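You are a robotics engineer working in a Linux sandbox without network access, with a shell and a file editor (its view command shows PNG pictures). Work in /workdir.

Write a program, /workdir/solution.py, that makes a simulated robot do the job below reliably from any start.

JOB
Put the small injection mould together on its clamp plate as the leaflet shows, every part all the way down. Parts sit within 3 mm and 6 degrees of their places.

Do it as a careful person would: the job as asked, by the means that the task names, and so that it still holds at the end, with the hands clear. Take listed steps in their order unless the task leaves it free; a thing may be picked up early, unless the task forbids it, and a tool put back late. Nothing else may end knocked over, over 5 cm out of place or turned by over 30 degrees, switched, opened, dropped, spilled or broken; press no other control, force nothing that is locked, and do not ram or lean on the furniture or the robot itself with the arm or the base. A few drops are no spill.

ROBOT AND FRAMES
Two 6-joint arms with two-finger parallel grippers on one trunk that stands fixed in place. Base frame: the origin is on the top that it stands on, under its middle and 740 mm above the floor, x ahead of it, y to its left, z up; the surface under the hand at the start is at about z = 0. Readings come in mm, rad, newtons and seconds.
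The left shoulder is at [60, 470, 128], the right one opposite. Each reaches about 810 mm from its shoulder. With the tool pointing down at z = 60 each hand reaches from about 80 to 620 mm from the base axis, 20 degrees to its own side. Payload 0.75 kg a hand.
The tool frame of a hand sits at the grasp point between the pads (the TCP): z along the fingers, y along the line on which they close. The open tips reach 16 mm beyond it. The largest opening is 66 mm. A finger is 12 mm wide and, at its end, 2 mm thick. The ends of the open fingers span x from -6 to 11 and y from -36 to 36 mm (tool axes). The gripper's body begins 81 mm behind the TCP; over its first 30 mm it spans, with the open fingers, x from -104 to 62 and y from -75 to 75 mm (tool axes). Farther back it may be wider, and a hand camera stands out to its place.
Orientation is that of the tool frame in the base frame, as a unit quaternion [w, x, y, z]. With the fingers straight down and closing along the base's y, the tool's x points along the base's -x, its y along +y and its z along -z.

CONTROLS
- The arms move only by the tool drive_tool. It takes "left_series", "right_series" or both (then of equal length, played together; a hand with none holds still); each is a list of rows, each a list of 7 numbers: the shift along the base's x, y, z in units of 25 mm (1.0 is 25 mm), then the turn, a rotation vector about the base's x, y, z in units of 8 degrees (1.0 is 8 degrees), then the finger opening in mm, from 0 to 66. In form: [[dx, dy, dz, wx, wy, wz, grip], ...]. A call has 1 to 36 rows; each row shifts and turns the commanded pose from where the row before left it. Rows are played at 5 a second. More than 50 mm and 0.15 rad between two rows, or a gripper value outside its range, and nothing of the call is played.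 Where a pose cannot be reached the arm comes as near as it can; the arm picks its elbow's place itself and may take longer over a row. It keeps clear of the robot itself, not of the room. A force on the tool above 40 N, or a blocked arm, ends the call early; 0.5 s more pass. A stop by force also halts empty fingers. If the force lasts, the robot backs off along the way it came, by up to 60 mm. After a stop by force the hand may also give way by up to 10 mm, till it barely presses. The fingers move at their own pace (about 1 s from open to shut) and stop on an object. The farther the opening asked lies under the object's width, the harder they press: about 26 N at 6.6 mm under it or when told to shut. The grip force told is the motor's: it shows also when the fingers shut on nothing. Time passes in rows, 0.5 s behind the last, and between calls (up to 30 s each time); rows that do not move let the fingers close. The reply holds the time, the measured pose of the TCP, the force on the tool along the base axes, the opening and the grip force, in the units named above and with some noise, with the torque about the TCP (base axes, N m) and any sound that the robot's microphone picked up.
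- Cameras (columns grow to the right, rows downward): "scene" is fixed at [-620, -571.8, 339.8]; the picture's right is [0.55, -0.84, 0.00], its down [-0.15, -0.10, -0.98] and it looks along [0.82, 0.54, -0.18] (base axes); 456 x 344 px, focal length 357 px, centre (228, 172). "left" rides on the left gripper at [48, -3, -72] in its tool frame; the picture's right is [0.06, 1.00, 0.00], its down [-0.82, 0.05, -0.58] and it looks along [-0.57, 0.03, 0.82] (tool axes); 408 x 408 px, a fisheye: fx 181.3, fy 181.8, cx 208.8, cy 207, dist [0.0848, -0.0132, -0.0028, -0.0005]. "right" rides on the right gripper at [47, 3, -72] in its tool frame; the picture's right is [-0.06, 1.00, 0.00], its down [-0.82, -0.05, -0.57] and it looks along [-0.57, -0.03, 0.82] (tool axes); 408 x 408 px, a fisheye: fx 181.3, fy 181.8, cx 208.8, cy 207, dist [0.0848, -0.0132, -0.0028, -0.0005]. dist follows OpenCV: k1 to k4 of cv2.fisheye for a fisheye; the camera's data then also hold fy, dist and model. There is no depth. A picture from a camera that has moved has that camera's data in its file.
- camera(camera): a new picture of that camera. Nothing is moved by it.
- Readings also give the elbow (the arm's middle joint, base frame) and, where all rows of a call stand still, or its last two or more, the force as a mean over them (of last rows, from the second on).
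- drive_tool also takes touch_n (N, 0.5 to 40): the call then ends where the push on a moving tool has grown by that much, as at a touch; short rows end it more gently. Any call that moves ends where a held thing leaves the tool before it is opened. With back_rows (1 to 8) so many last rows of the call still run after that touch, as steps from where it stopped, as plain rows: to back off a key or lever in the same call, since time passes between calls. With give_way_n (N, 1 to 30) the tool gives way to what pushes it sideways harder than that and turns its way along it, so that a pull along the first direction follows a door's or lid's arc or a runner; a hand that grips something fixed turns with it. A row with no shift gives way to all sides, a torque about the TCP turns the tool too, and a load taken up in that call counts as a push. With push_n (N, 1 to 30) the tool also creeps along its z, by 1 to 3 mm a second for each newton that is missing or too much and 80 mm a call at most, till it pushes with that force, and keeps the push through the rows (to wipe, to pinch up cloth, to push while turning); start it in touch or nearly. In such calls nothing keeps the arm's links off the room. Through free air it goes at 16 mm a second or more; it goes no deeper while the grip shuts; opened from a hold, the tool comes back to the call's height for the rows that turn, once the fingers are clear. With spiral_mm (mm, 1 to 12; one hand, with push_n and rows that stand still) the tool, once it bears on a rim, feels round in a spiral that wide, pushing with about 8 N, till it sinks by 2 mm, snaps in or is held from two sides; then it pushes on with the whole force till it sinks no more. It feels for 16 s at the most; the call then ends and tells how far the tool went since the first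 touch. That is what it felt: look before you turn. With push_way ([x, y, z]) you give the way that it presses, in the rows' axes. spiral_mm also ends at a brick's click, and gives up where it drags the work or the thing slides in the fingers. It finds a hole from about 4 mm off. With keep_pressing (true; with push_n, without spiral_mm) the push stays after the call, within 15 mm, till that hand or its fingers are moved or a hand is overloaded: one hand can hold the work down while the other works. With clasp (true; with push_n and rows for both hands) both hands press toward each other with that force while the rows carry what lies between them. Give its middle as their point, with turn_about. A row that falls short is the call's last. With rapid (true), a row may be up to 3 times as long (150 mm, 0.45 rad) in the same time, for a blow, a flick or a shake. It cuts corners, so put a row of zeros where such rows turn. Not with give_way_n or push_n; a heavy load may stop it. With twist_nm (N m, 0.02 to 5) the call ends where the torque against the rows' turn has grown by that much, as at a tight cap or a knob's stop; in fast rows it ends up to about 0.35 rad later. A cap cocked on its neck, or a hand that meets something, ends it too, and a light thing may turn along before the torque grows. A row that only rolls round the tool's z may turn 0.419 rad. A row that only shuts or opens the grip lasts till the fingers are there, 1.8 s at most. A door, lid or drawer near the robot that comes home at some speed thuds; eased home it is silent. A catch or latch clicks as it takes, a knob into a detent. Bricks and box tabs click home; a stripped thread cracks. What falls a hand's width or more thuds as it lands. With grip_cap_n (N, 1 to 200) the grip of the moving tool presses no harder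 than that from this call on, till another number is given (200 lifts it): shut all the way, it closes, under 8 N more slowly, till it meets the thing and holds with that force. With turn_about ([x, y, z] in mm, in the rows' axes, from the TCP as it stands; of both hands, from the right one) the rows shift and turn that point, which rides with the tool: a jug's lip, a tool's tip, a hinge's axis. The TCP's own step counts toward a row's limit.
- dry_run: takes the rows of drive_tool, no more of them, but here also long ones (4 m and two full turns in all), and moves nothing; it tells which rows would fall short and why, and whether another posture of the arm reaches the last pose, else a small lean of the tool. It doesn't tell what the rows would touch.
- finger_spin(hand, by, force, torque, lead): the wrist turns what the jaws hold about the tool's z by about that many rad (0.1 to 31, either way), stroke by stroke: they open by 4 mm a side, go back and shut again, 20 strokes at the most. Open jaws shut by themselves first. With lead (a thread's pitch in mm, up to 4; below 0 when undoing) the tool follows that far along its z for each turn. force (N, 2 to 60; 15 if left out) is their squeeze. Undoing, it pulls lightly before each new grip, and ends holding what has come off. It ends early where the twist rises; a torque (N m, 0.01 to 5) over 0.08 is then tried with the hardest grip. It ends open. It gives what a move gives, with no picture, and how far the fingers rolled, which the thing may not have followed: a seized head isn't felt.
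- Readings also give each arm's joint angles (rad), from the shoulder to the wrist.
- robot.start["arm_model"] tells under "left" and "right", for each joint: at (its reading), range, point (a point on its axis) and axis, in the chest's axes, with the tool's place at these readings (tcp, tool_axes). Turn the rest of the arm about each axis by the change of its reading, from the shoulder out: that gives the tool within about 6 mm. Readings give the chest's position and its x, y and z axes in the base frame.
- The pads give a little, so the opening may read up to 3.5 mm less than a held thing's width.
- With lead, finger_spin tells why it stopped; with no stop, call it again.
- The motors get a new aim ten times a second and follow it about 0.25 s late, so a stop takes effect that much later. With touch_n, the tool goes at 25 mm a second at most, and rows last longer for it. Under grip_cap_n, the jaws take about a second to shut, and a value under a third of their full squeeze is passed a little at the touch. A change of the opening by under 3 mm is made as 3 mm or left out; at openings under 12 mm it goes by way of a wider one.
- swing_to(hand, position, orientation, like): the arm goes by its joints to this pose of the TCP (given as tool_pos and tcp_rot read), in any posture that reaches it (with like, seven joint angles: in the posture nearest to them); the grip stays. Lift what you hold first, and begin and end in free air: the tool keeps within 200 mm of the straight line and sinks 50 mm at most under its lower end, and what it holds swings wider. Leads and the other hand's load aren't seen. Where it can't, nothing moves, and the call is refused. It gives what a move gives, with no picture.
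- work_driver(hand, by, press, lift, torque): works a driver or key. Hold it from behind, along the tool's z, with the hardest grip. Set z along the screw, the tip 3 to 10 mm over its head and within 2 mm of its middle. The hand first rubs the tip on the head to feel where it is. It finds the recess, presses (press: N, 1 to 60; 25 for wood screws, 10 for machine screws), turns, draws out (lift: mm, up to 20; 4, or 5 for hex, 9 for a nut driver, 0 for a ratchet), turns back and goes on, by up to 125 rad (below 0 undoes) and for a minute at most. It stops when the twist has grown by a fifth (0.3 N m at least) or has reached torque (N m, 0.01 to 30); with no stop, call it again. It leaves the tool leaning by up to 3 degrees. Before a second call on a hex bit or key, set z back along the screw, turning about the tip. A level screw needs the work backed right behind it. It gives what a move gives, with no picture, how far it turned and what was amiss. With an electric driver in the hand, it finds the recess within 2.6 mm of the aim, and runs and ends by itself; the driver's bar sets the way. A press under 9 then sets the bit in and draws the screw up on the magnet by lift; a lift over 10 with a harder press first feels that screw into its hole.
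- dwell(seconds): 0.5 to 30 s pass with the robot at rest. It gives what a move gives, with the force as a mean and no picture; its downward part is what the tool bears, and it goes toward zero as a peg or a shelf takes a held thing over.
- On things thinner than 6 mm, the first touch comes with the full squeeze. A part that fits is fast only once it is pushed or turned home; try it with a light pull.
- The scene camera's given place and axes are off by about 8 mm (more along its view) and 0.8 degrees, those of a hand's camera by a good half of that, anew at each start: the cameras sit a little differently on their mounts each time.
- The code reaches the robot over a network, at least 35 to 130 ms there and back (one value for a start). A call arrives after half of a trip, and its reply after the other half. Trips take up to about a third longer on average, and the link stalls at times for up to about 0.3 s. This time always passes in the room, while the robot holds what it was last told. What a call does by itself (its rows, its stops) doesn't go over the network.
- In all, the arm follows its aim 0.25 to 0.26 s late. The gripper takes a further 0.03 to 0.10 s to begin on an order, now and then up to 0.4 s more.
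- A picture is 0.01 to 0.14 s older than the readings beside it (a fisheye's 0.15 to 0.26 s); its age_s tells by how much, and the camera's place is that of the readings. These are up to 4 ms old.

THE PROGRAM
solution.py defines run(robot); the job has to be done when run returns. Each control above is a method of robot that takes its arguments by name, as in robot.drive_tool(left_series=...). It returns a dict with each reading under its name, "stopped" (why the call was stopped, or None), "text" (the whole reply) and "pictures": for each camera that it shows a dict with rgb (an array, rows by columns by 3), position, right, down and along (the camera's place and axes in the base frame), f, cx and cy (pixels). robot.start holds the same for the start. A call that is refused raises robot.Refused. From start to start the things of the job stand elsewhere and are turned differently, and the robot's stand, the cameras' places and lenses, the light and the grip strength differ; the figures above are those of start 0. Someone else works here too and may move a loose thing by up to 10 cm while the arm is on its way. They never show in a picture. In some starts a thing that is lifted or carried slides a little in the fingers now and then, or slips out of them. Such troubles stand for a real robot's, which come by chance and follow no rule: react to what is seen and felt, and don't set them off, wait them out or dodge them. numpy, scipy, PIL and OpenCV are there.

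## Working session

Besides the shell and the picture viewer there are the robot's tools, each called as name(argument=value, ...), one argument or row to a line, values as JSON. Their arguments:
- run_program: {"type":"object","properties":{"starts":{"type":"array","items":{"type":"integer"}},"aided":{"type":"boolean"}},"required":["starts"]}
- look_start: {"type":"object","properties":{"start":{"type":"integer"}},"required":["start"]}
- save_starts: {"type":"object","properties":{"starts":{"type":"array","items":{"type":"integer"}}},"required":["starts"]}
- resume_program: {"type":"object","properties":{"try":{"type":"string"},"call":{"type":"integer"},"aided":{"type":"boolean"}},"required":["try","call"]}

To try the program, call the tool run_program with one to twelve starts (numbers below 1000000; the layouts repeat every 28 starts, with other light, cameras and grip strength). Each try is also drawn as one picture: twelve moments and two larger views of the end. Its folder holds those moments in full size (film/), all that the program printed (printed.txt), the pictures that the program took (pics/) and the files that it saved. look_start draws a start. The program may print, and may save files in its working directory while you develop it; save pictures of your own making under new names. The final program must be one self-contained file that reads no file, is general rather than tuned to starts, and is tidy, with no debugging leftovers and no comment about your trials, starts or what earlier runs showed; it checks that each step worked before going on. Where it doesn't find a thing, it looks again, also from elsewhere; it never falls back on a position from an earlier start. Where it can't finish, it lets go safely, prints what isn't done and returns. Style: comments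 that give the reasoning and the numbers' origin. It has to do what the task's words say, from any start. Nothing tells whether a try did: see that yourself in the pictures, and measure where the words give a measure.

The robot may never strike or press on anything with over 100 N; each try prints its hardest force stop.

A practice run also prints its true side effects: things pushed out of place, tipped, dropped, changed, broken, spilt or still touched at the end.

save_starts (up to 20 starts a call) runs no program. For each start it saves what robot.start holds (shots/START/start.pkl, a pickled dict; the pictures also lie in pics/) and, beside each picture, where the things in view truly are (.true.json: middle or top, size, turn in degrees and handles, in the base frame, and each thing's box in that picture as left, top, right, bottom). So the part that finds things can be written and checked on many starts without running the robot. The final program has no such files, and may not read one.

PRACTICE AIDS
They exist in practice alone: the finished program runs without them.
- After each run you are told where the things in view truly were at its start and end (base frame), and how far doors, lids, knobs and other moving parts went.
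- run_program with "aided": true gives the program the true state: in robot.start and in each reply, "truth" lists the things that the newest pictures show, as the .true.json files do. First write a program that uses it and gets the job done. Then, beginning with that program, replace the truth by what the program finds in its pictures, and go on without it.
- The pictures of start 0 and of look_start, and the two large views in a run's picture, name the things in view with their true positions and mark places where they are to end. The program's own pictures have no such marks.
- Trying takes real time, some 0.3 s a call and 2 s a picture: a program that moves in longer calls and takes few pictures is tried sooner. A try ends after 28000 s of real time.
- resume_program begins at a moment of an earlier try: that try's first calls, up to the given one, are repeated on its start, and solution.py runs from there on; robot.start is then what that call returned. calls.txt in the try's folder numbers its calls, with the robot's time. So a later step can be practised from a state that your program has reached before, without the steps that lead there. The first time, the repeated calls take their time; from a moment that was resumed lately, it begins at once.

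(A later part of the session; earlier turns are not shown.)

View /workdir/v/a.png

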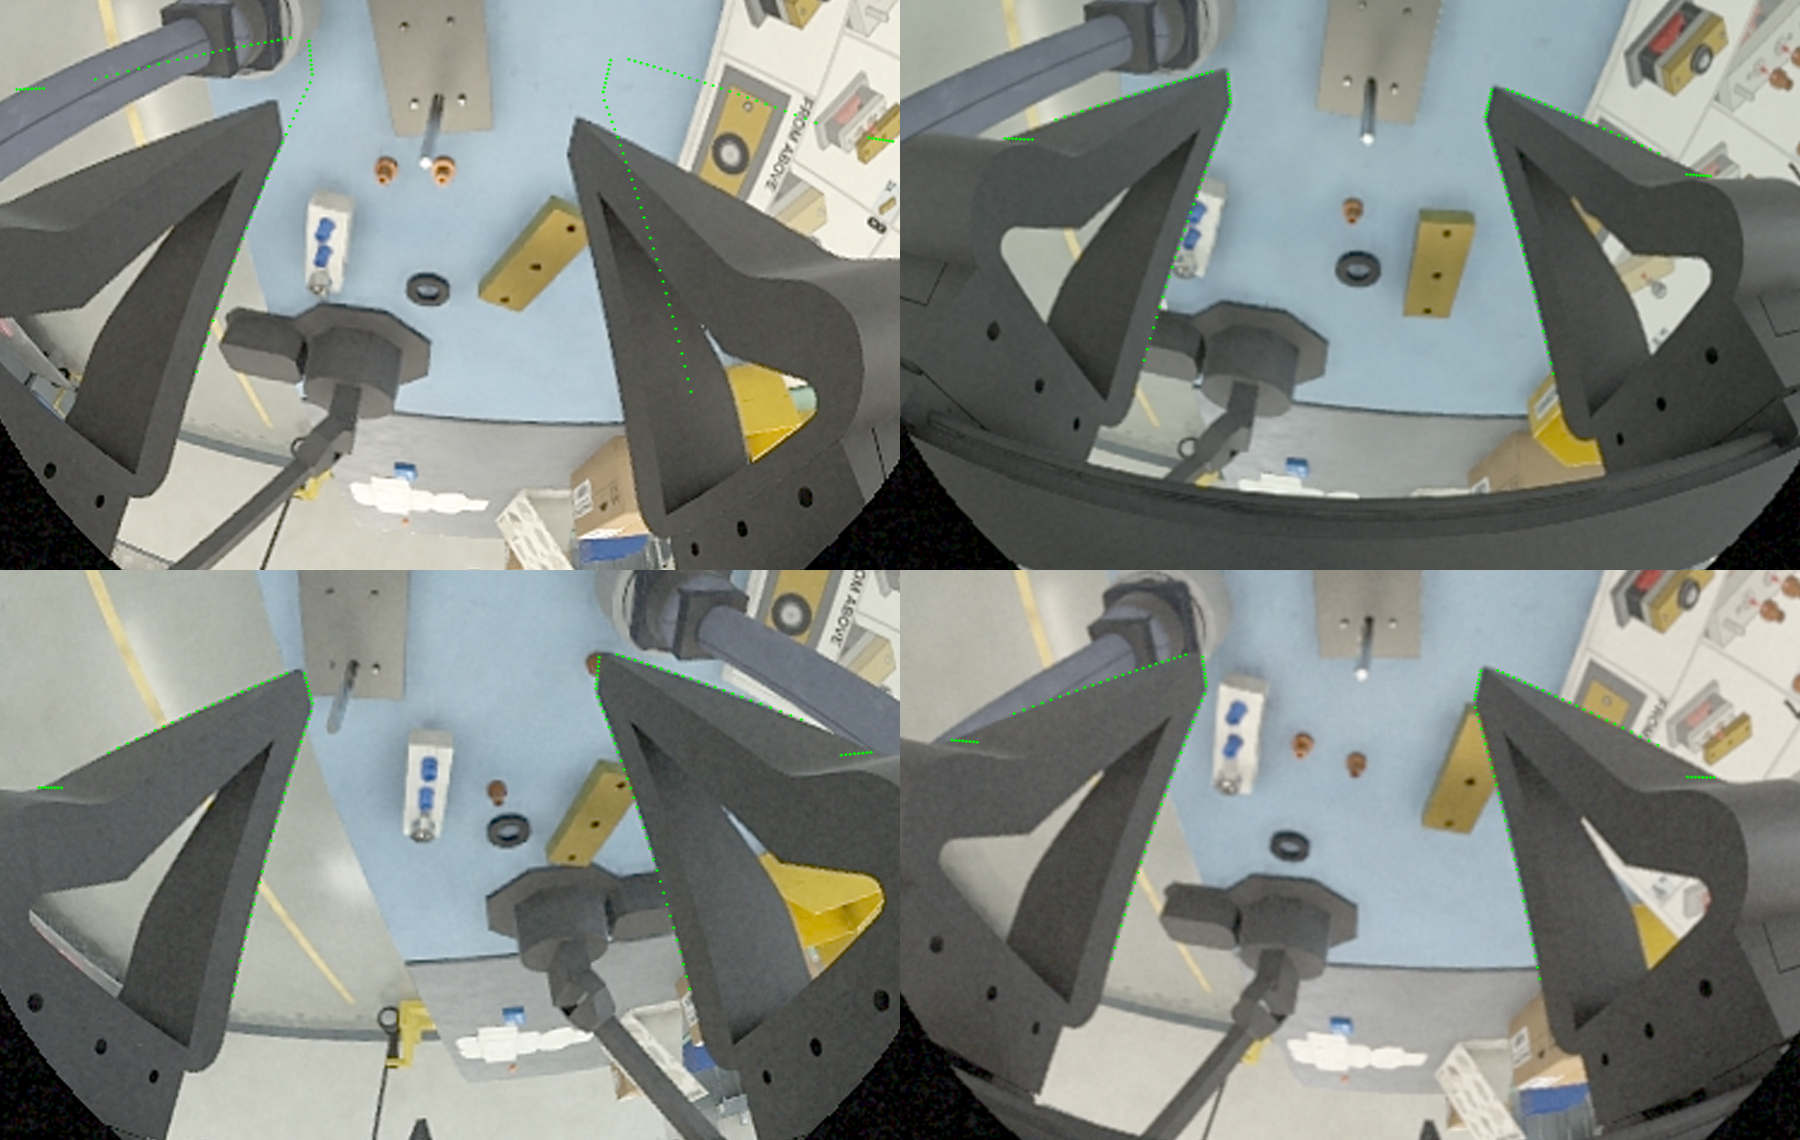

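```bash
cd /workdir && ls && wc -l src/*.py && cat mk.sh && cat src/p0_head.py src/p1_geom.py src/p2_model.py
```

```text
an1.py
an10.py
an11.py
an12.py
an13.py
an14.py
an2.py
an3.py
an4.py
an5.py
an6.py
an7.py
an8.py
an9.py
cal.pkl
devtail.py
dv.py
e2.py
e3.py
e4.py
e5.py
e6.py
explib.py
kin.py
lay.py
mk.sh
mv.py
mv2.py
obs.pkl
ov.py
pics
runs
shots
solution.py
src
start0
t1.py
t2.py
t3.py
t4.py
t5.py
t6.py
t7.py
tool_list.py
trk.py
v
vl.py
vw.py
   17 src/p0_head.py
  123 src/p1_geom.py
  144 src/p2_model.py
  258 src/p3_vision.py
  271 src/p4_world.py
  187 src/p5_arm.py
  119 src/p6_plan.py
  201 src/p7_job.py
 1320 total
#!/bin/bash
cd /workdir; cat src/p[0-9]*.py > solution.py; [ "$1" = final ] || cat devtail.py >> solution.py; python3 -c "import solution"
"""Put the small injection mould together on its clamp plate, as the leaflet shows.

The joint readings are degrees off and the holes have 0.4 mm of play, so all is done by sight.
The hand cameras find the parts by colour and shape and then follow their edges. One Kalman
filter holds the pose of every part together with the errors of both arms. Each part is looked
at before it is picked, measured again in the hand, lined up over its pins, lowered until it
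sits, let go and looked at once more.

Units are mm, rad and N. Poses are 4 x 4 matrices; a twist is (shift, rotation vector).
"""
import itertools

import cv2
import numpy as np
from scipy.spatial import ConvexHull
from scipy.spatial.transform import Rotation


# ---------------------------------------------------------------------------------------------
# Poses
# ---------------------------------------------------------------------------------------------

X, Y, Z = np.eye(3)
DEG = np.pi / 180
norm = np.linalg.norm


def skew(v):
    return np.array([[0, -v[2], v[1]], [v[2], 0, -v[0]], [-v[1], v[0], 0]])


def turn(v):
    """The rotation matrix of a rotation vector."""
    a, k = norm(v) + 1e-12, skew(v)
    return np.eye(3) + np.sin(a) / a * k + 2 * (np.sin(a / 2) / a) ** 2 * k @ k


def rotvec(r):
    return Rotation.from_matrix(r).as_rotvec()


def pose(r=np.eye(3), p=(0, 0, 0)):
    t = np.eye(4)
    t[:3, :3], t[:3, 3] = r, p
    return t


def shift(x=0, y=0, z=0):
    return pose(p=(x, y, z))


def flat(x, y, yaw, z=0):
    return pose(turn(Z * yaw), (x, y, z))


def inverse(t):
    return pose(t[:3, :3].T, -t[:3, :3].T @ t[:3, 3])


def apply(t, points):
    return np.asarray(points) @ t[:3, :3].T + t[:3, 3]


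def from_twist(x):
    return pose(turn(x[3:]), x[:3])


def to_twist(t):
    return np.r_[t[:3, 3], rotvec(t[:3, :3])]


def adjoint(t):
    """Takes a twist in the frame t to the same motion in the frame that t is given in."""
    a = np.zeros((6, 6))
    a[:3, :3] = a[3:, 3:] = t[:3, :3]
    a[:3, 3:] = skew(t[:3, 3]) @ t[:3, :3]
    return a


def wrap(angle, period=2 * np.pi):
    return (angle + period / 2) % period - period / 2


def yaw_of(t):
    return np.arctan2(t[1, 0], t[0, 0])


def tilt_of(t):
    return np.arccos(np.clip(t[2, 2], -1, 1))


def spread(xy, z, tilt, yaw):
    """The covariance of a twist with these standard deviations."""
    return np.diag(np.square([xy, xy, z, tilt, tilt, yaw]))


# ---------------------------------------------------------------------------------------------
# Kinematics. Joints: waist, shoulder, elbow, forearm roll, wrist pitch, wrist roll.
# ---------------------------------------------------------------------------------------------

SIDE = {"left": 1, "right": -1}
# Link lengths from robot.start["arm_model"]. The upper arm is cranked by 60 mm in 300.
UPPER_ARM, CRANK, FOREARM, HAND = 305.9, 0.1959, 300.0, 199.7


def shoulder_of(hand):
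    return np.array([60.0, 470.0 * SIDE[hand], 128.0])


def forward(hand, q):
    """The tool's pose, and each joint's motion as a twist in the base frame."""
    r, p, motions = np.eye(3), shoulder_of(hand), []
    links = (0 * Z, UPPER_ARM * turn(Y * CRANK) @ Z, FOREARM * Z, 0 * Z, 0 * Z, HAND * Z)
    for angle, axis, link in zip(q, (Z, Y, Y, Z, Y, Z), links):
        motions.append(np.r_[skew(p) @ r @ axis, r @ axis])
        r = r @ turn(axis * angle)
        p = p + r @ link
    return pose(r, p), np.array(motions).T


def backward(hand, tool):
    """The joints for a tool pose, elbow up and wrist bent down; None beyond the arm's reach."""
    wrist = tool[:3, 3] - HAND * tool[:3, 2] - shoulder_of(hand)
    c = (wrist @ wrist - UPPER_ARM ** 2 - FOREARM ** 2) / (2 * UPPER_ARM * FOREARM)
    if abs(c) > 1:
        return None
    bend = np.arccos(c)
    waist = np.arctan2(wrist[1], wrist[0])
    lean = (np.arctan2(norm(wrist[:2]), wrist[2])
            - np.arctan2(FOREARM * np.sin(bend), UPPER_ARM + FOREARM * c))
    m = (turn(Z * waist) @ turn(Y * (lean + bend))).T @ tool[:3, :3]
    return np.array([waist, lean - CRANK, bend + CRANK, np.arctan2(m[1, 2], m[0, 2]),
                     np.arccos(np.clip(m[2, 2], -1, 1)), np.arctan2(m[2, 1], -m[2, 0])])


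def hand_down(yaw, pitch=0.0):
    """A tool pointing down. Its camera is on the side opposite to yaw; a pitch about the line
    on which the fingers close leans it toward the camera's side."""
    return turn(Z * yaw) @ turn(-Y * pitch) @ np.diag([-1.0, 1.0, -1.0])


# ---------------------------------------------------------------------------------------------
# The things. Each frame lies in the middle of the underside, x along the mould's length.
# The sizes are measured from camera pictures of the parts.
# ---------------------------------------------------------------------------------------------

class Shape:
    """A box and upright cylinders (x, y, radius, bottom, top), which hide what is behind them,
    and rims (x, y, radius, height): the circles that show as edges."""

    def __init__(self, name, colour, box=None, cylinders=(), rims=(), outline=None):
        self.name, self.colour, self.box = name, colour, box
        self.cylinders, self.rims = list(cylinders), list(rims)
        self.round = box is None
        # Length, width and height of the silhouette that the colour search looks for.
        self.outline = outline or box
        self.height = max([box[2] if box else 0] + [c[4] for c in cylinders] + [r[3] for r in rims])
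        self.radius = norm(self.outline[:2]) / 2 if box else self.outline[0] / 2

    def edges(self, eye, step):
        """Points on the edges as seen from eye, their directions, and whether each belongs to
        the main body: steel pins mirror their surroundings and often show no edge."""
        pieces = []

        def line(a, b, main):
            a, b = np.array(a, float), np.array(b, float)
            n = max(1, int(norm(b - a) / step))
            along = (np.arange(n)[:, None] + 0.5) / n
            pieces.append((a + (b - a) * along, np.tile((b - a) / norm(b - a), (n, 1)), [main] * n))

        if self.box:
            length, width, height = self.box
            corners = np.array([(1, 1), (-1, 1), (-1, -1), (1, -1)]) * (length / 2, width / 2)
            for a, b in zip(corners, np.roll(corners, 1, axis=0)):
                line((*a, 0), (*b, 0), True)
                line((*a, height), (*b, height), True)
                line((*a, 0), (*a, height), True)
        for x, y, r, bottom, top in self.cylinders:
            distance = np.hypot(eye[0] - x, eye[1] - y)
            for side in (-1, 1) if distance > 1.2 * r else ():
                a = np.arctan2(eye[1] - y, eye[0] - x) + side * np.arccos(r / distance)
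                at = (x + r * np.cos(a), y + r * np.sin(a))
                line((*at, bottom), (*at, top), self.round)
        for x, y, r, z in self.rims:
            n = max(10, int(2 * np.pi * r / step))
            a = (np.arange(n) + 0.5) * 2 * np.pi / n
            pieces.append((np.c_[x + r * np.cos(a), y + r * np.sin(a), 0 * a + z],
                           np.c_[-np.sin(a), np.cos(a), 0 * a], [self.round] * n))
        return [np.concatenate(column) for column in zip(*pieces)]

    def hides(self, eye, points, grown):
        """Which points lie behind the shape, grown by so many mm, as seen from eye."""
        ray = points - eye
        ray[np.abs(ray) < 1e-9] = 1e-9
        spans = []
        if self.box:
            high = np.array(self.box) * (0.5, 0.5, 1) + grown
            a, b = (np.r_[-high[:2], -grown] - eye) / ray, (high - eye) / ray
            spans.append((np.minimum(a, b).max(1), np.maximum(a, b).min(1)))
        for x, y, r, bottom, top in self.cylinders:
            out = eye[:2] - (x, y)
            square, mixed = (ray[:, :2] ** 2).sum(1), ray[:, :2] @ out
            root = np.sqrt(np.maximum(mixed ** 2 - square * (out @ out - (r + grown) ** 2), 0))
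            a, b = (bottom - grown - eye[2]) / ray[:, 2], (top + grown - eye[2]) / ray[:, 2]
            spans.append((np.maximum((-mixed - root) / square, np.minimum(a, b)),
                          np.minimum((-mixed + root) / square, np.maximum(a, b))))
        return np.any([(enter < leave) & (enter < 1) & (leave > 0) for enter, leave in spans], 0)

    def distance(self, points):
        """How far points lie outside the shape, at least."""
        gaps = [np.maximum(norm(points[:, :2] - (x, y), axis=1) - r, points[:, 2] - top - 2)
                for x, y, r, _, top in self.cylinders]
        if self.box:
            gaps.append((np.abs(points) - np.array(self.box) * (0.5, 0.5, 1)).max(1))
        return np.min(gaps, axis=0)


def pair(x, y, *rest):
    return [(x, y, *rest), (-x, -y, *rest)]


DOWELS = pair(0, 17) + pair(62, 19) + pair(62, -19)
CLAMP = Shape("clamp plate", "grey", (190, 84, 16),
              pair(62, 0, 5, 16, 102.5) + [(x, y, 3, 16, 23) for x, y in DOWELS],
              pair(62, 0, 3, 107) + [(x, y, 2, 24) for x, y in DOWELS])
EJECTOR = Shape("ejector pin plate", "red", (94, 52, 14),
                pair(20, 0, 2.5, 14, 77) + pair(38, 0, 3.5, 14, 62.5),
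                pair(0, 17, 3.4, 14) + pair(20, 0, 1.6, 78) + pair(38, 0, 2.3, 64))
SPRING = Shape("return spring", "blue", None, [(0, 0, 7.7, 0, 30)],
               [(0, 0, 7.7, 0), (0, 0, 7.7, 30), (0, 0, 4.9, 30)], (15.4, 15.4, 30))
SPACER = Shape("spacer block", "black", (24, 56, 44), (), [(0, 0, 5.4, 44)] + pair(0, 19, 3.4, 44))
CORE = Shape("core plate", "grey", (150, 56, 20), (),
             pair(62, 0, 5.35, 20) + pair(38, 0, 4.3, 20) + pair(20, 0, 11, 20))
INSERT = Shape("core insert", "copper", None, [(0, 0, 10.5, 0, 10), (0, 0, 6.5, 10, 23.5)],
               [(0, 0, 10.5, 0), (0, 0, 10.5, 10), (0, 0, 6.2, 24), (0, 0, 2.9, 24)], (21, 21, 12))
CAVITY = Shape("cavity plate", "yellow", (150, 56, 22), (), pair(62, 0, 5.35, 22) + [(0, 0, 6, 22)])
BUSH = Shape("sprue bush", "grey", None, [(0, 0, 5.5, 0, 20), (0, 0, 13, 20, 35)],
             [(0, 0, 13, 20), (0, 0, 12.6, 35.6)], (26, 26, 36))
RING = Shape("locating ring", "black", None, [(0, 0, 26, 0, 11)],
             [(0, 0, 26, 0), (0, 0, 26, 11), (0, 0, 13.4, 11)], (52, 52, 11))
BLOCK = Shape("parts block", "white", (124, 40, 26))
# Where the springs and the bush stand in the parts block's pockets.
POCKETS = {SPRING: [shift(-42, 0, 16), shift(-4, 0, 16)], BUSH: [shift(38, 0, 12)]}

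# Where a part is gripped: its width there, and how far over its underside the fingertips stay.
GRIPS = {EJECTOR: (52, 5), SPRING: (15.4, 17), SPACER: (56, 26), CORE: (56, 5), INSERT: (13, 14),
         CAVITY: (56, 6), BUSH: (26, 24.5), RING: (52, 3.5)}
# The leaflet's steps: the part, the x and z of its underside on the clamp plate, and the height
# at which it meets the first pin or hole that guides it.
STEPS = [(EJECTOR, 0, 16, 24), (SPRING, 38, 30, 80), (SPRING, -38, 30, 80),
         (SPACER, 62, 16, 107), (SPACER, -62, 16, 107), (CORE, 0, 60, 107),
         (INSERT, 20, 70, 94), (INSERT, -20, 70, 94), (CAVITY, 0, 80, 107),
         (BUSH, 0, 82, 102), (RING, 0, 102, 118)]
OVER = 128.0  # the height of a part's underside when it is brought over the pillars

# A finger's edges as the hand camera sees them, in tool axes with y counted outward from half
# the opening: the end, the inner edge and the outer one.
FINGER_END = (8.8, -0.1, 16.2), (-0.6, -0.1, 16.1)
FINGER_INNER = (-0.6, -0.1, 16.1), (-23, 6, -45)
FINGER_OUTER = (8.8, 3, 16.2), (16.8, 21, -25)
FINGER_KNUCKLE = (23, 11, -40), (23, 17, -40)


def on_finger(points, gap, side):
    return (np.array(points, float) + Y * gap / 2) * (1, side, 1)


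class Fingers:
    """The empty fingers, followed like a part: they tell how the camera sits on the hand."""
    name, round, radius = "fingers", False, 60

    def __init__(self, gap):
        self.gap = gap

    def edges(self, eye, step):
        points, directions = [], []
        for line, n in (FINGER_END, 8), (FINGER_INNER, 30), (FINGER_OUTER, 24), (FINGER_KNUCKLE, 8):
            for side in -1, 1:
                a, b = on_finger(line, self.gap, side)
                points.append(a + (b - a) * (np.arange(n)[:, None] + 0.75) / (n + 0.5))
                directions.append(np.tile((b - a) / norm(b - a), (n, 1)))
        points = np.vstack(points)
        return points, np.vstack(directions), np.ones(len(points), bool)
```

```bash
cd /workdir && cat src/p3_vision.py
```

```text
# ---------------------------------------------------------------------------------------------
# Pictures
# ---------------------------------------------------------------------------------------------

STEEP = 0.72  # things are measured only within 44 degrees of straight down (its cosine)


def ramp(value, zero, one):
    return np.clip((value - zero) / (one - zero), 0, 1)


def camera_pose(data):
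    u, _, v = np.linalg.svd(np.array([data["right"], data["down"], data["along"]]).T)
    return pose(u @ v, data["position"])


class Picture:
    """One picture of a hand's fisheye camera."""
    LENS = 208  # px from the centre to the rim of the lens's circle, less its blurred edge

    def __init__(self, data):
        self.rgb = data["rgb"].astype(np.float32)
        self.focal = np.array([data["f"], data["fy"]])
        self.centre = np.array([data["cx"], data["cy"]])
        self.distortion = np.r_[np.array(data["dist"])[::-1], 1]
        rows, columns = np.indices(self.rgb.shape[:2])
        self.lens = np.hypot(columns - self.centre[0], rows - self.centre[1]) < self.LENS
        self.lens[:3] = self.lens[-3:] = self.lens[:, :3] = self.lens[:, -3:] = False
        self.free = self.lens
        self.colours = None

    def project(self, points):
        off_axis = np.hypot(points[..., 0], points[..., 1]) + 1e-9
        angle = np.arctan2(off_axis, points[..., 2])
        bent = angle * np.polyval(self.distortion, np.minimum(angle ** 2, 2.5))
        return points[..., :2] * (bent / off_axis)[..., None] * self.focal + self.centre

    def rays(self, pixels):
        m = (pixels - self.centre) / self.focal
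        angle = bent = norm(m, axis=1) + 1e-9
        for _ in range(6):
            angle = bent / np.polyval(self.distortion, angle ** 2)
        return np.c_[m * (np.sin(angle) / bent)[:, None], np.cos(angle)]

    @staticmethod
    def at(image, pixels):
        """The image's values at these pixels; its border stands for all that lies outside."""
        k = np.clip(np.rint(pixels).astype(int), 0, np.array(image.shape[1::-1]) - 1)
        return image[k[..., 1], k[..., 0]]

    def mask_fingers(self, mount, gap):
        """Leave out what the fingers cover: all between their edges and the picture's rim."""
        cover = np.zeros(self.lens.shape, np.uint8)
        corners = [(-30, 7, -70), *FINGER_INNER[::-1], *FINGER_OUTER, (24, 22, -40), (24, 70, -40),
                   (40, 70, -80), (20, 15, -90)]
        chain = np.vstack([np.linspace(a, b, 8) for a, b in zip(corners, corners[1:])])
        for side in -1, 1:
            pixels = self.project(apply(inverse(mount), on_finger(chain, gap, side)))
            cv2.fillPoly(cover, [np.rint(pixels).astype(np.int32)], 1)
        self.free = self.lens & (cv2.dilate(cover, np.ones((7, 7), np.uint8)) == 0)

    def classify(self, table):
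        """How much each pixel looks like each colour, from 0 to 1. Colours are taken as log
        ratios to the table's, which cancels the camera's gain and cast."""
        r, g, b = np.moveaxis(np.log(cv2.GaussianBlur(self.rgb, (0, 0), 0.8) + 8) - table, 2, 0)
        warm, green = r - b, g - (r + b) / 2
        neutral = ramp(warm, 0.15, 0.28) * ramp(warm, 0.85, 0.65)
        self.colours = {
            "table": ramp(np.abs(warm), 0.26, 0.14) * ramp(g, -0.95, -0.7),
            "grey": neutral * ramp(g, -1.35, -1.1),
            "white": neutral * ramp(g, -0.25, 0.0),
            "black": ramp(g, -0.65, -0.95) * ramp(np.abs(warm - 0.25), 0.5, 0.3),
            "blue": ramp(warm, -0.2, -0.4),
            "red": ramp(warm, 0.7, 1.0) * ramp(green, -0.25, -0.4),
            "yellow": ramp(warm, 0.8, 1.1) * ramp(green, 0.05, 0.2),
            "copper": ramp(warm, 0.5, 0.75) * ramp(np.abs(green + 0.08), 0.3, 0.18)}

    def table_colour(self, camera):
        """The log colour of the table, which fills most of the ground between the arms."""
        ground = np.array(list(itertools.product(range(40, 240, 5), range(-380, 380, 5), [0])))
        pixels = self.project(apply(inverse(camera), ground))
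        logs = np.log(self.at(self.rgb, pixels)[self.at(self.free, pixels)] + 8)
        bluish = logs[:, 2] - logs[:, 0]
        return np.median(logs[np.abs(bluish - np.percentile(bluish, 70)) < 0.06], axis=0)

    def patch(self, colour, camera, height):
        """The points at this height that show the colour, as far as they are seen from above."""
        pixels = np.argwhere((self.colours[colour] > 0.5) & self.free)[:, ::-1]
        rays = self.rays(pixels) @ camera[:3, :3].T
        rays = rays[rays[:, 2] < -STEEP]
        return camera[:3, 3] + rays * (height - camera[2, 3]) / rays[:, 2:]

    def find_edges(self, pixels, normals, reach):
        """The strongest edge within reach of each pixel, nearer ones preferred: how far along
        the normal it lies, its strength, and whether the picture gets lighter across it."""
        steps = np.arange(-reach - 1, reach + 1.25, 0.5)
        profile = 0
        for aside in -1, 0, 1:
            middle = pixels + aside * normals[:, ::-1] * (-1, 1)
            m = (middle[:, None] + steps[:, None] * normals[:, None]).astype(np.float32)
            profile = profile + cv2.remap(self.rgb, m[..., 0], m[..., 1], cv2.INTER_CUBIC) / 3
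        change, steps = profile[:, 2:] - profile[:, :-2], steps[1:-1]
        slope = norm(change, axis=2)
        peak = (slope[:, 1:-1] >= slope[:, 2:]) & (slope[:, 1:-1] > slope[:, :-2])
        score = (slope * np.exp(-0.85 * (steps / reach) ** 2))[:, 1:-1] * peak
        i, k = np.arange(len(pixels)), score.argmax(1) + 1
        before, top, after = slope[i, k - 1], slope[i, k], slope[i, k + 1]
        vertex = 0.25 * (before - after) / np.minimum(before - 2 * top + after, -1e-6)
        found = peak[i, k - 1]
        return (steps[k] + vertex) * found, top * found, np.sign(change[i, k].sum(1))


def search(picture, camera, shape, floor=0.0):
    """Where the shape may stand upright at that height: (score, pose), the best first.
    A place scores by the shape's colour inside its silhouette and the table's around it."""
    length, width, height = shape.outline
    colour, eye = picture.colours[shape.colour], camera[:3, 3]
    if shape.round:
        a = np.arange(16) * np.pi / 8
        normals = np.c_[np.cos(a), np.sin(a)]
        border = normals * length / 2
        inner = np.vstack([border * k for k in ((0.65, 0.85) if shape is RING else (0.4, 0.75))])
    else:
        u, v = np.linspace(-0.42, 0.42, 7) * length, np.linspace(-0.38, 0.38, 5) * width
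        border = np.array([(x, s * width / 2) for s in (-1, 1) for x in u]
                          + [(s * length / 2, y) for s in (-1, 1) for y in v])
        normals = np.repeat([(0, -1), (0, 1), (-1, 0), (1, 0)], (7, 7, 5, 5), axis=0)
        inner = np.array(list(itertools.product(u, v)))

    def score(places, margin):
        c, s = np.cos(places[:, 2:]), np.sin(places[:, 2:])

        def turned(p):
            return np.stack([c * p[:, 0] - s * p[:, 1], s * p[:, 0] + c * p[:, 1]], -1)

        def mean(image, xy, z):
            points = np.dstack([xy, floor + z + 0 * xy[..., 0]])
            pixels = picture.project(apply(inverse(camera), points))
            seen = picture.at(picture.free, pixels)
            # What can't be seen counts a little against a place.
            return (picture.at(image, pixels) * seen).sum(1) / (seen.sum(1) + 0.3 * (~seen).sum(1))

        middle, out = places[:, None, :2], turned(normals)
        edge = middle + turned(border)
        # The silhouette runs along the foot of the sides that face the camera, else along the top.
        level = np.where(((eye[:2] - edge) * out).sum(2) > 0, 0, height)
        inside = (mean(colour, middle + turned(inner), height)
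                  + mean(colour, edge - margin * out, level)) / 2
        around = mean((picture.colours["table"] + 1 - colour) / 2, edge + (margin + 1) * out, level)
        return inside * around ** 2

    seeds = picture.patch(shape.colour, camera, floor + height)[:, :2]
    if shape is RING:
        seeds = np.vstack([seeds + (20, 0), seeds - (0, 20)])
    grid = min(12, width / 4, length / 4)
    seeds = np.unique(np.rint(seeds / grid), axis=0) * grid
    seeds = seeds[on_table(seeds)]
    yaws = [0.0] if shape.round else np.arange(18) * 10 * DEG
    places = np.array([(x, y, yaw) for x, y in seeds for yaw in yaws]).reshape(-1, 3)
    if not len(places):
        return []
    scores = np.concatenate([score(p, 0.7 * grid)
                             for p in np.array_split(places, len(places) // 2000 + 1)])
    moves = np.array(list(itertools.product((0, -1, 1), (0, -1, 1), (0, -1, 1)[:len(yaws)])))
    found = []
    while len(found) < 4 and scores.max() > 0.1:
        best = places[scores.argmax()]
        scores[norm(places[:, :2] - best[:2], axis=1) < 0.75 * min(length, width)] = 0
        for size in 0.7, 0.5, 0.35, 0.25, 0.15, 0.1:
            near = best + moves * size * (grid, grid, 10 * DEG)
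            weights = np.exp(40 * score(near, max(2, size * grid)))
            best = weights @ near / weights.sum()
        found.append((score(best[None], 3)[0], flat(*best, floor)))
    return sorted(found, key=lambda f: -f[0])


def on_table(xy):
    """Within an arm's reach of the middle, and off the post and the arms' feet."""
    feet = norm(np.c_[xy[:, 0] - 60, np.abs(xy[:, 1]) - 470], axis=1)
    return ((xy[:, 0] > -220) & (xy[:, 0] < 480) & (np.abs(xy[:, 1]) < 560)
            & (norm(xy, axis=1) > 50) & (feet > 85))


class Fit:
    """A shape's pose in the camera's frame, drawn onto the picture's edges from a first guess.

    info, pull: the Gauss-Newton terms of the edges alone, for a twist of the fitted pose.
    seen: how many edge points lie in view, share: which part of the outline that is.
    support: the part of them that has an edge, in the direction of motion where that is least.
    """

    def __init__(self, picture, shape, guess, expected, covariance, others, reaches):
        self.pose, self.support, self.seen, self.share = guess, 0.0, 0, 0.0
        # Blur makes dark areas a fraction of a pixel smaller; that is the seventh unknown.
        prior = np.zeros((7, 7))
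        prior[:6, :6], prior[6, 6] = np.linalg.inv(covariance), 1 / 0.25 ** 2
        for reach in reaches:
            points, pixels, normals, main = self.in_view(picture, shape, others)
            if self.seen < 12:
                return
            offset, strength, lighter = picture.find_edges(pixels, normals, reach)
            ahead = apply(self.pose, points)
            moved = [picture.project(ahead + 0.01 * axis) for axis in self.pose[:3, :3].T]
            slide = np.stack([((m - pixels) * normals).sum(1) / 0.01 for m in moved], axis=1)
            rows = np.c_[slide, np.cross(points, slide), lighter]
            # Edges scatter by 0.3 px, and neighbours err alike: one in eight is independent.
            clear = ramp(strength, 4, 14) * np.where(main, 1, 0.5) / 8 / 0.3 ** 2
            astray, step = np.r_[to_twist(inverse(expected) @ self.pose), 0], np.zeros(7)
            for scale in reach / np.array([2, 3, 4, 4]):
                weight = clear / (1 + ((offset - rows @ step) / scale) ** 2) ** 2
                info, pull = rows.T @ (rows * weight[:, None]), rows.T @ (weight * offset)
                step = np.linalg.solve(info + prior, pull - prior @ astray)
            self.pose = self.pose @ from_twist(step[:6])
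        blur = info[:6, 6] / (info[6, 6] + prior[6, 6])
        self.info = info[:6, :6] - np.outer(blur, info[6, :6])
        self.pull = pull[:6] - blur * pull[6] - self.info @ step[:6]
        hit = (np.abs(offset - rows @ step) < 0.9) & (strength > 6)
        planar = rows[:, [0, 1] if shape.round else [0, 1, 5]] * np.where(main, 1, 0.4)[:, None]
        whole = planar.T @ planar
        whole += 0.01 * np.diag(np.diag(whole) + 1e-6)
        self.support = np.linalg.eigvals(
            np.linalg.solve(whole, planar[hit].T @ planar[hit])).real.min()

    def in_view(self, picture, shape, others):
        """The edge points that nothing hides, with their pixels and normals in the picture."""
        eye = inverse(self.pose)[:3, 3]
        step = min(max(1.0, norm(eye) / 70), shape.radius / 4)
        points, directions, main = shape.edges(eye, step)
        ahead = apply(self.pose, points)
        pixels = picture.project(ahead)
        along = picture.project(ahead + 0.1 * directions @ self.pose[:3, :3].T) - pixels
        length = norm(along, axis=1)
        # An edge that points at the camera has no usable direction.
        front = length > 0.025 * picture.focal[0] / norm(ahead, axis=1)
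        if isinstance(shape, Fingers):
            keep = front & picture.at(picture.lens, pixels)
        else:
            front &= ~shape.hides(eye, points, -0.15)
            keep = front & picture.at(picture.free, pixels)
        for other, camera, grown in others:
            keep &= ~other.hides(camera[:3, 3], apply(camera, ahead), grown)
        self.seen, self.share = keep.sum(), (keep & main).sum() / max(1, (front & main).sum())
        normals = along[keep, ::-1] * (-1, 1) / length[keep, None]
        points, pixels, main = points[keep], pixels[keep], main[keep]
        if self.seen and not isinstance(shape, Fingers):
            # Blur merges edges that run within 3.5 px of each other: only a silhouette counts there.
            apart = pixels[None] - pixels[:, None]
            across = np.abs((apart * normals[:, None]).sum(2))
            crowded = ((across > 0.2) & (across < 3.5) & (np.abs(normals @ normals.T) > 0.9)
                       & ((apart ** 2).sum(2) - across ** 2 < 2.0) & (main[None] >= main[:, None]))
            beside = [shape.hides(eye, eye + 999 * picture.rays(pixels + s * normals) @ self.pose[:3, :3], 0)
                      for s in (-0.5, 0.5)]
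            keep = ~crowded.any(1) | (beside[0] != beside[1])
            points, pixels, normals, main = points[keep], pixels[keep], normals[keep], main[keep]
            self.seen = keep.sum()
        return points, pixels, normals, main
```

```bash
cd /workdir && cat src/p4_world.py
```

```text
# ---------------------------------------------------------------------------------------------
# What is known: one Kalman filter over the poses of all things and the errors of both arms
# ---------------------------------------------------------------------------------------------

ON_TABLE = spread(0.0, 0.15, 0.001, 0.0)  # how exactly a thing lies flat on what bears it
ANYWHERE = spread(40.0, 0.0, 0.0, 0.5)


class Body:
    """A pose in the frame of a parent: a body, a hand, or the table if there is none."""

    def __init__(self, world, shape, local=None, parent=None, covariance=np.zeros((6, 6))):
        self.world, self.shape, self.slot = world, shape, world.enrol(self, 6)
        self.put(local, parent, covariance)
        self.lost = local is None

    def put(self, local, parent, covariance):
        self.local, self.parent, self.lost = local, parent, False
        self.world.covariance[self.slot] = self.world.covariance[:, self.slot] = 0
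        self.loosen(covariance)

    def loosen(self, covariance):
        self.world.covariance[self.slot, self.slot] += covariance

    def known(self):
        return self.local is not None and (not isinstance(self.parent, Body) or self.parent.known())

    def pose(self):
        return self.parent.pose() @ self.local if self.parent else self.local

    def motion(self):
        """How the body moves, as a twist in the base frame, with each of the filter's states."""
        m = self.parent.motion() if self.parent else np.zeros((6, len(self.world.covariance)))
        m[:, self.slot] = adjoint(self.pose())
        return m

    def correct(self, change):
        if self.local is not None:
            self.local = self.local @ from_twist(change)


class Hand:
    """Where a hand truly is. Each joint is off its reading by a fixed angle and by a small
    one that changes with posture and load; the camera sits a little off its nominal mount."""
    FIXED, VARYING = np.array([1.3, 1.2, 1.2, 2.5, 2.5, 2.5]) * DEG, 0.005

    def __init__(self, world, name, q, camera):
        self.world, self.name, self.q = world, name, q
        self.slot, self.errors, self.q_seen = world.enrol(self, 12), np.zeros(12), q
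        world.covariance[self.slot, self.slot] = np.diag(np.r_[self.FIXED, [self.VARYING] * 6] ** 2)
        self.nominal_mount = inverse(forward(name, q)[0]) @ camera
        self.camera = Body(world, None, self.nominal_mount, self, spread(3, 5.5, 0.008, 0.008))
        self.fingers = Body(world, None, np.eye(4), self)
        self.table = None

    def offset(self):
        return self.errors[:6] + self.errors[6:]

    def pose(self, q=None):
        return forward(self.name, (self.q if q is None else q) + self.offset())[0]

    def joints_for(self, tool):
        """The readings at which the tool truly has this pose; None beyond reach."""
        q = backward(self.name, tool)
        return None if q is None else q - self.offset()

    def motion(self):
        m = np.zeros((6, len(self.world.covariance)))
        m[:, self.slot] = np.tile(forward(self.name, self.q + self.offset())[1], 2)
        return m

    def correct(self, change):
        self.errors += change

    def loosen(self):
        slot = slice(self.slot.start, self.slot.start + 6)
        self.world.covariance[slot, slot] += np.diag(self.FIXED / 2) ** 2

    def forget(self, kept):
        """Let the varying errors fade: kept is their correlation with what they were."""
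        slot = slice(self.slot.start + 6, self.slot.stop)
        self.errors[6:] *= kept
        self.world.covariance[slot] *= kept
        self.world.covariance[:, slot] *= kept
        self.world.covariance[slot, slot] += np.eye(6) * self.VARYING ** 2 * (1 - kept ** 2)


class World:
    def __init__(self):
        self.covariance, self.members = np.zeros((0, 0)), []
        self.clamp, self.block = Body(self, CLAMP), Body(self, BLOCK)
        loose = [Body(self, s) for s in (CORE, CAVITY, EJECTOR, RING, SPACER, SPACER, INSERT, INSERT)]
        pocketed = [Body(self, shape, place, self.block, spread(0.6, 0.2, 0.02, 0.01))
                    for shape, places in POCKETS.items() for place in places]
        self.bodies = [self.clamp, self.block] + loose + pocketed

    def enrol(self, member, size):
        start = len(self.covariance)
        self.covariance = np.pad(self.covariance, (0, size))
        self.members.append(member)
        return slice(start, start + size)

    def relative(self, hand, body):
        """The body's pose in the camera's frame, and how its twist follows the states."""
        t = body.pose()
        return (inverse(hand.camera.pose()) @ t,
                adjoint(inverse(t)) @ (body.motion() - hand.camera.motion()))

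    def doubt(self, hand, body):
        """By how many mm the body may be off its expected place in the camera's frame."""
        rows = self.relative(hand, body)[1][:2]
        return np.sqrt(np.trace(rows @ self.covariance @ rows.T))

    def update(self, hand, body, fit):
        """An iterated Kalman update with a fitted pose. That is trusted to 0.1 mm at best, and
        less where edges are missing, since the rest may then be the wrong ones."""
        floor = spread(0.1, 0.15, 0.0012, 0.001) * (1 + 8 * ramp(fit.support, 0.9, 0.4)) ** 2
        soften = np.linalg.inv(np.eye(6) + fit.info @ floor)
        info, pull, total = soften @ fit.info, soften @ fit.pull, np.zeros(len(self.covariance))
        for _ in range(3):
            expected, rows = self.relative(hand, body)
            cross = self.covariance @ rows.T
            gain = cross @ np.linalg.inv(np.eye(6) + info @ rows @ cross)
            change = gain @ (info @ (to_twist(inverse(expected) @ fit.pose) + rows @ total) + pull) - total
            for member in self.members:
                member.correct(change[member.slot])
            total += change
        self.covariance -= gain @ info @ cross.T
        self.covariance = (self.covariance + self.covariance.T) / 2

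    def fit(self, hand, picture, body, slack=0.0, guess=None, reach=None):
        """Fit a body's edges, from its expected pose or a guess; slack widens the prior.
        The fit's surprise is its distance from the expected pose in standard deviations."""
        expected, rows = self.relative(hand, body)
        covariance = rows @ self.covariance @ rows.T + spread(0.3, 0.3, 0.004, 0.004)
        if reach is None:
            doubt = np.sqrt(np.trace(covariance[:3, :3])) * picture.focal[0] / norm(expected[:3, 3])
            reach = min(14, 2.5 + 1.5 * doubt)
        reaches = [r for r in (14, 10, 7, 5, 3.5) if r < reach] + [2.5, 2.0]
        camera = hand.camera.pose()
        others = [(b.shape, inverse(b.pose()) @ camera, 0.4 if b.parent else 1.0)
                  for b in self.bodies if b is not body and b.known() and not b.lost
                  and self.may_hide(b, body, camera[:3, 3])]
        fit = Fit(picture, body.shape, expected if guess is None else guess, expected,
                  4 * covariance + slack, others, [reach] + reaches)
        astray = to_twist(inverse(expected) @ fit.pose)
        if body.shape.round:
            astray[5] = 0
        fit.surprise = np.sqrt(astray @ np.linalg.solve(covariance, astray))
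        return fit

    def fit_widely(self, hand, picture, body, tries, slack=0.0, guess=None):
        """The best supported of many fits that begin at poses drawn from what is to be expected.
        A guess from the colour search fixes the bearing and the yaw, but not distance and tilt."""
        expected, rows = self.relative(hand, body)
        doubt = rows @ self.covariance @ rows.T + slack
        if guess is None:
            best, guess = self.fit(hand, picture, body, slack), expected
        else:
            best, ray = self.fit(hand, picture, body, slack, guess, 4), inverse(guess)[:3, 3]
            info = np.diag([0, 0, 0, 0, 0, 1 / 0.02 ** 2])
            info[:3, :3] = (np.eye(3) - np.outer(ray, ray) / (ray @ ray)) / 1.5 ** 2
            doubt = np.linalg.solve(np.eye(6) + doubt @ info, doubt)
        if best.seen < 12 and not np.any(slack):
            return best
        for x in np.random.default_rng(0).multivariate_normal(np.zeros(6), doubt, tries, "ignore"):
            if best.support > 0.92:
                break
            fit = self.fit(hand, picture, body, slack, guess @ from_twist(1.3 * x), 4)
            best = max(best, fit, key=lambda f: f.support * f.seen ** 0.25)
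        return best

    @staticmethod
    def may_hide(front, back, eye):
        if isinstance(back.shape, Fingers):
            return False
        rays, cones = [], 0
        for b in front, back:
            ray = apply(b.pose(), Z * b.shape.height / 2) - eye
            cones += np.arcsin(min(1, np.hypot(b.shape.radius, b.shape.height / 2) / norm(ray)))
            rays.append(ray / norm(ray))
        return rays[0] @ rays[1] > np.cos(min(np.pi, cones))

    def see(self, hand, data, gap):
        """Take in a picture. Returns the bodies that it confirms."""
        picture = Picture(data)
        q = backward(hand.name, camera_pose(data) @ inverse(hand.nominal_mount))
        hand.q = q + np.rint((hand.q - q) / (2 * np.pi)) * 2 * np.pi
        # Gravity does the same to the arm at any angle of the waist, and nearly so of the last joint.
        hand.forget(np.exp(-norm((hand.q - hand.q_seen) * (0.5, 1.5, 1.5, 1, 1, 0.3)) ** 2 - 0.005))
        hand.q_seen = hand.q
        held = [b for b in self.bodies if b.parent is hand]
        if not held:
            hand.fingers.shape = Fingers(gap)
            fit = self.fit_widely(hand, picture, hand.fingers, 30 if hand.table is None else 2)
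            if fit.support > 0.3 and fit.surprise < 5:
                fit.info, fit.pull = fit.info / 2, fit.pull / 2  # the same edges, picture by picture
                self.update(hand, hand.fingers, fit)
        picture.mask_fingers(hand.camera.local, gap)
        if hand.table is None:
            hand.table = picture.table_colour(hand.camera.pose())
        picture.classify(hand.table)
        seen = []
        # The big things come first: they settle where the camera is, so that small ones, which
        # have twins, are not mistaken for each other.
        for body in sorted(self.bodies, key=lambda b: (b not in held, -b.shape.radius)):
            if body.known() and self.doubt(hand, body) > 8 > body.shape.radius - 30:
                continue
            if (body.known() and self.follow(hand, picture, body)
                    or body.lost and body.parent is None and self.discover(hand, picture, body, seen)):
                seen.append(body)
        self.picture = picture
        return seen

    def follow(self, hand, picture, body):
        """Confirm a body where it is expected; if it should show well but doesn't, it is lost."""
        if isinstance(body.parent, Hand) and body.parent is not hand:
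            return False
        ray = body.pose()[:3, 3] - hand.camera.pose()[:3, 3]
        if body.parent is not hand and -ray[2] < STEEP * norm(ray):
            return False
        fit = self.fit_widely(hand, picture, body, 8)
        if fit.seen < 16 or fit.share < 0.25:
            return False
        if fit.support > 0.5 and fit.surprise < 4.5:
            self.update(hand, body, fit)
            body.lost = False
            return True
        if fit.share > 0.6 and body.parent is None:
            body.lost = True
        return False

    def discover(self, hand, picture, body, seen):
        """Search the picture for a thing that stands on the table, not yet seen or moved."""
        camera = hand.camera.pose()
        taken = [b for b in self.bodies if b.known() and b is not body
                 and (b in seen or b.shape is body.shape and not b.lost)]
        for score, place in search(picture, camera, body.shape):
            if score < 0.5 or any(norm(place[:2, 3] - b.pose()[:2, 3]) < (20 if b in seen else 35)
                                  for b in taken):
                continue
            before, other_way = body.local, place @ flat(0, 0, np.pi)
            if before is not None and abs(wrap(yaw_of(place) - yaw_of(before))) > np.pi / 2:
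                place = other_way
            elif before is None and body is self.block:
                springs = picture.patch("blue", inverse(place) @ camera, 38)[:, :2]
                springs = springs[(np.abs(springs) < (62, 16)).all(1)]
                if len(springs) < 10:
                    continue
                place = place if springs[:, 0].mean() < 0 else other_way
            guess = inverse(camera) @ place
            if before is not None and norm(place[:2, 3] - before[:2, 3]) < 50:
                fit = self.fit_widely(hand, picture, body, 16, guess=guess)
                if fit.support > 0.55 and fit.surprise < 4.5:
                    self.update(hand, body, fit)
                    body.lost = False
                    return True
            body.put(place, None, ON_TABLE + ANYWHERE)
            fit = self.fit_widely(hand, picture, body, 16, guess=guess)
            if fit.support > 0.85 and fit.surprise > 4.5 and body.shape.radius > 50:
                # A plate that fits this well does lie flat: it is the hand that was misjudged.
                hand.loosen()
                fit = self.fit(hand, picture, body, guess=fit.pose, reach=2.5)
            if fit.support > 0.55 and fit.share > 0.6 and fit.surprise < 4.5:
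                self.update(hand, body, fit)
                return True
            body.put(before, None, ON_TABLE + spread(2, 0, 0, 0.03))
            body.lost = True
        return False
```

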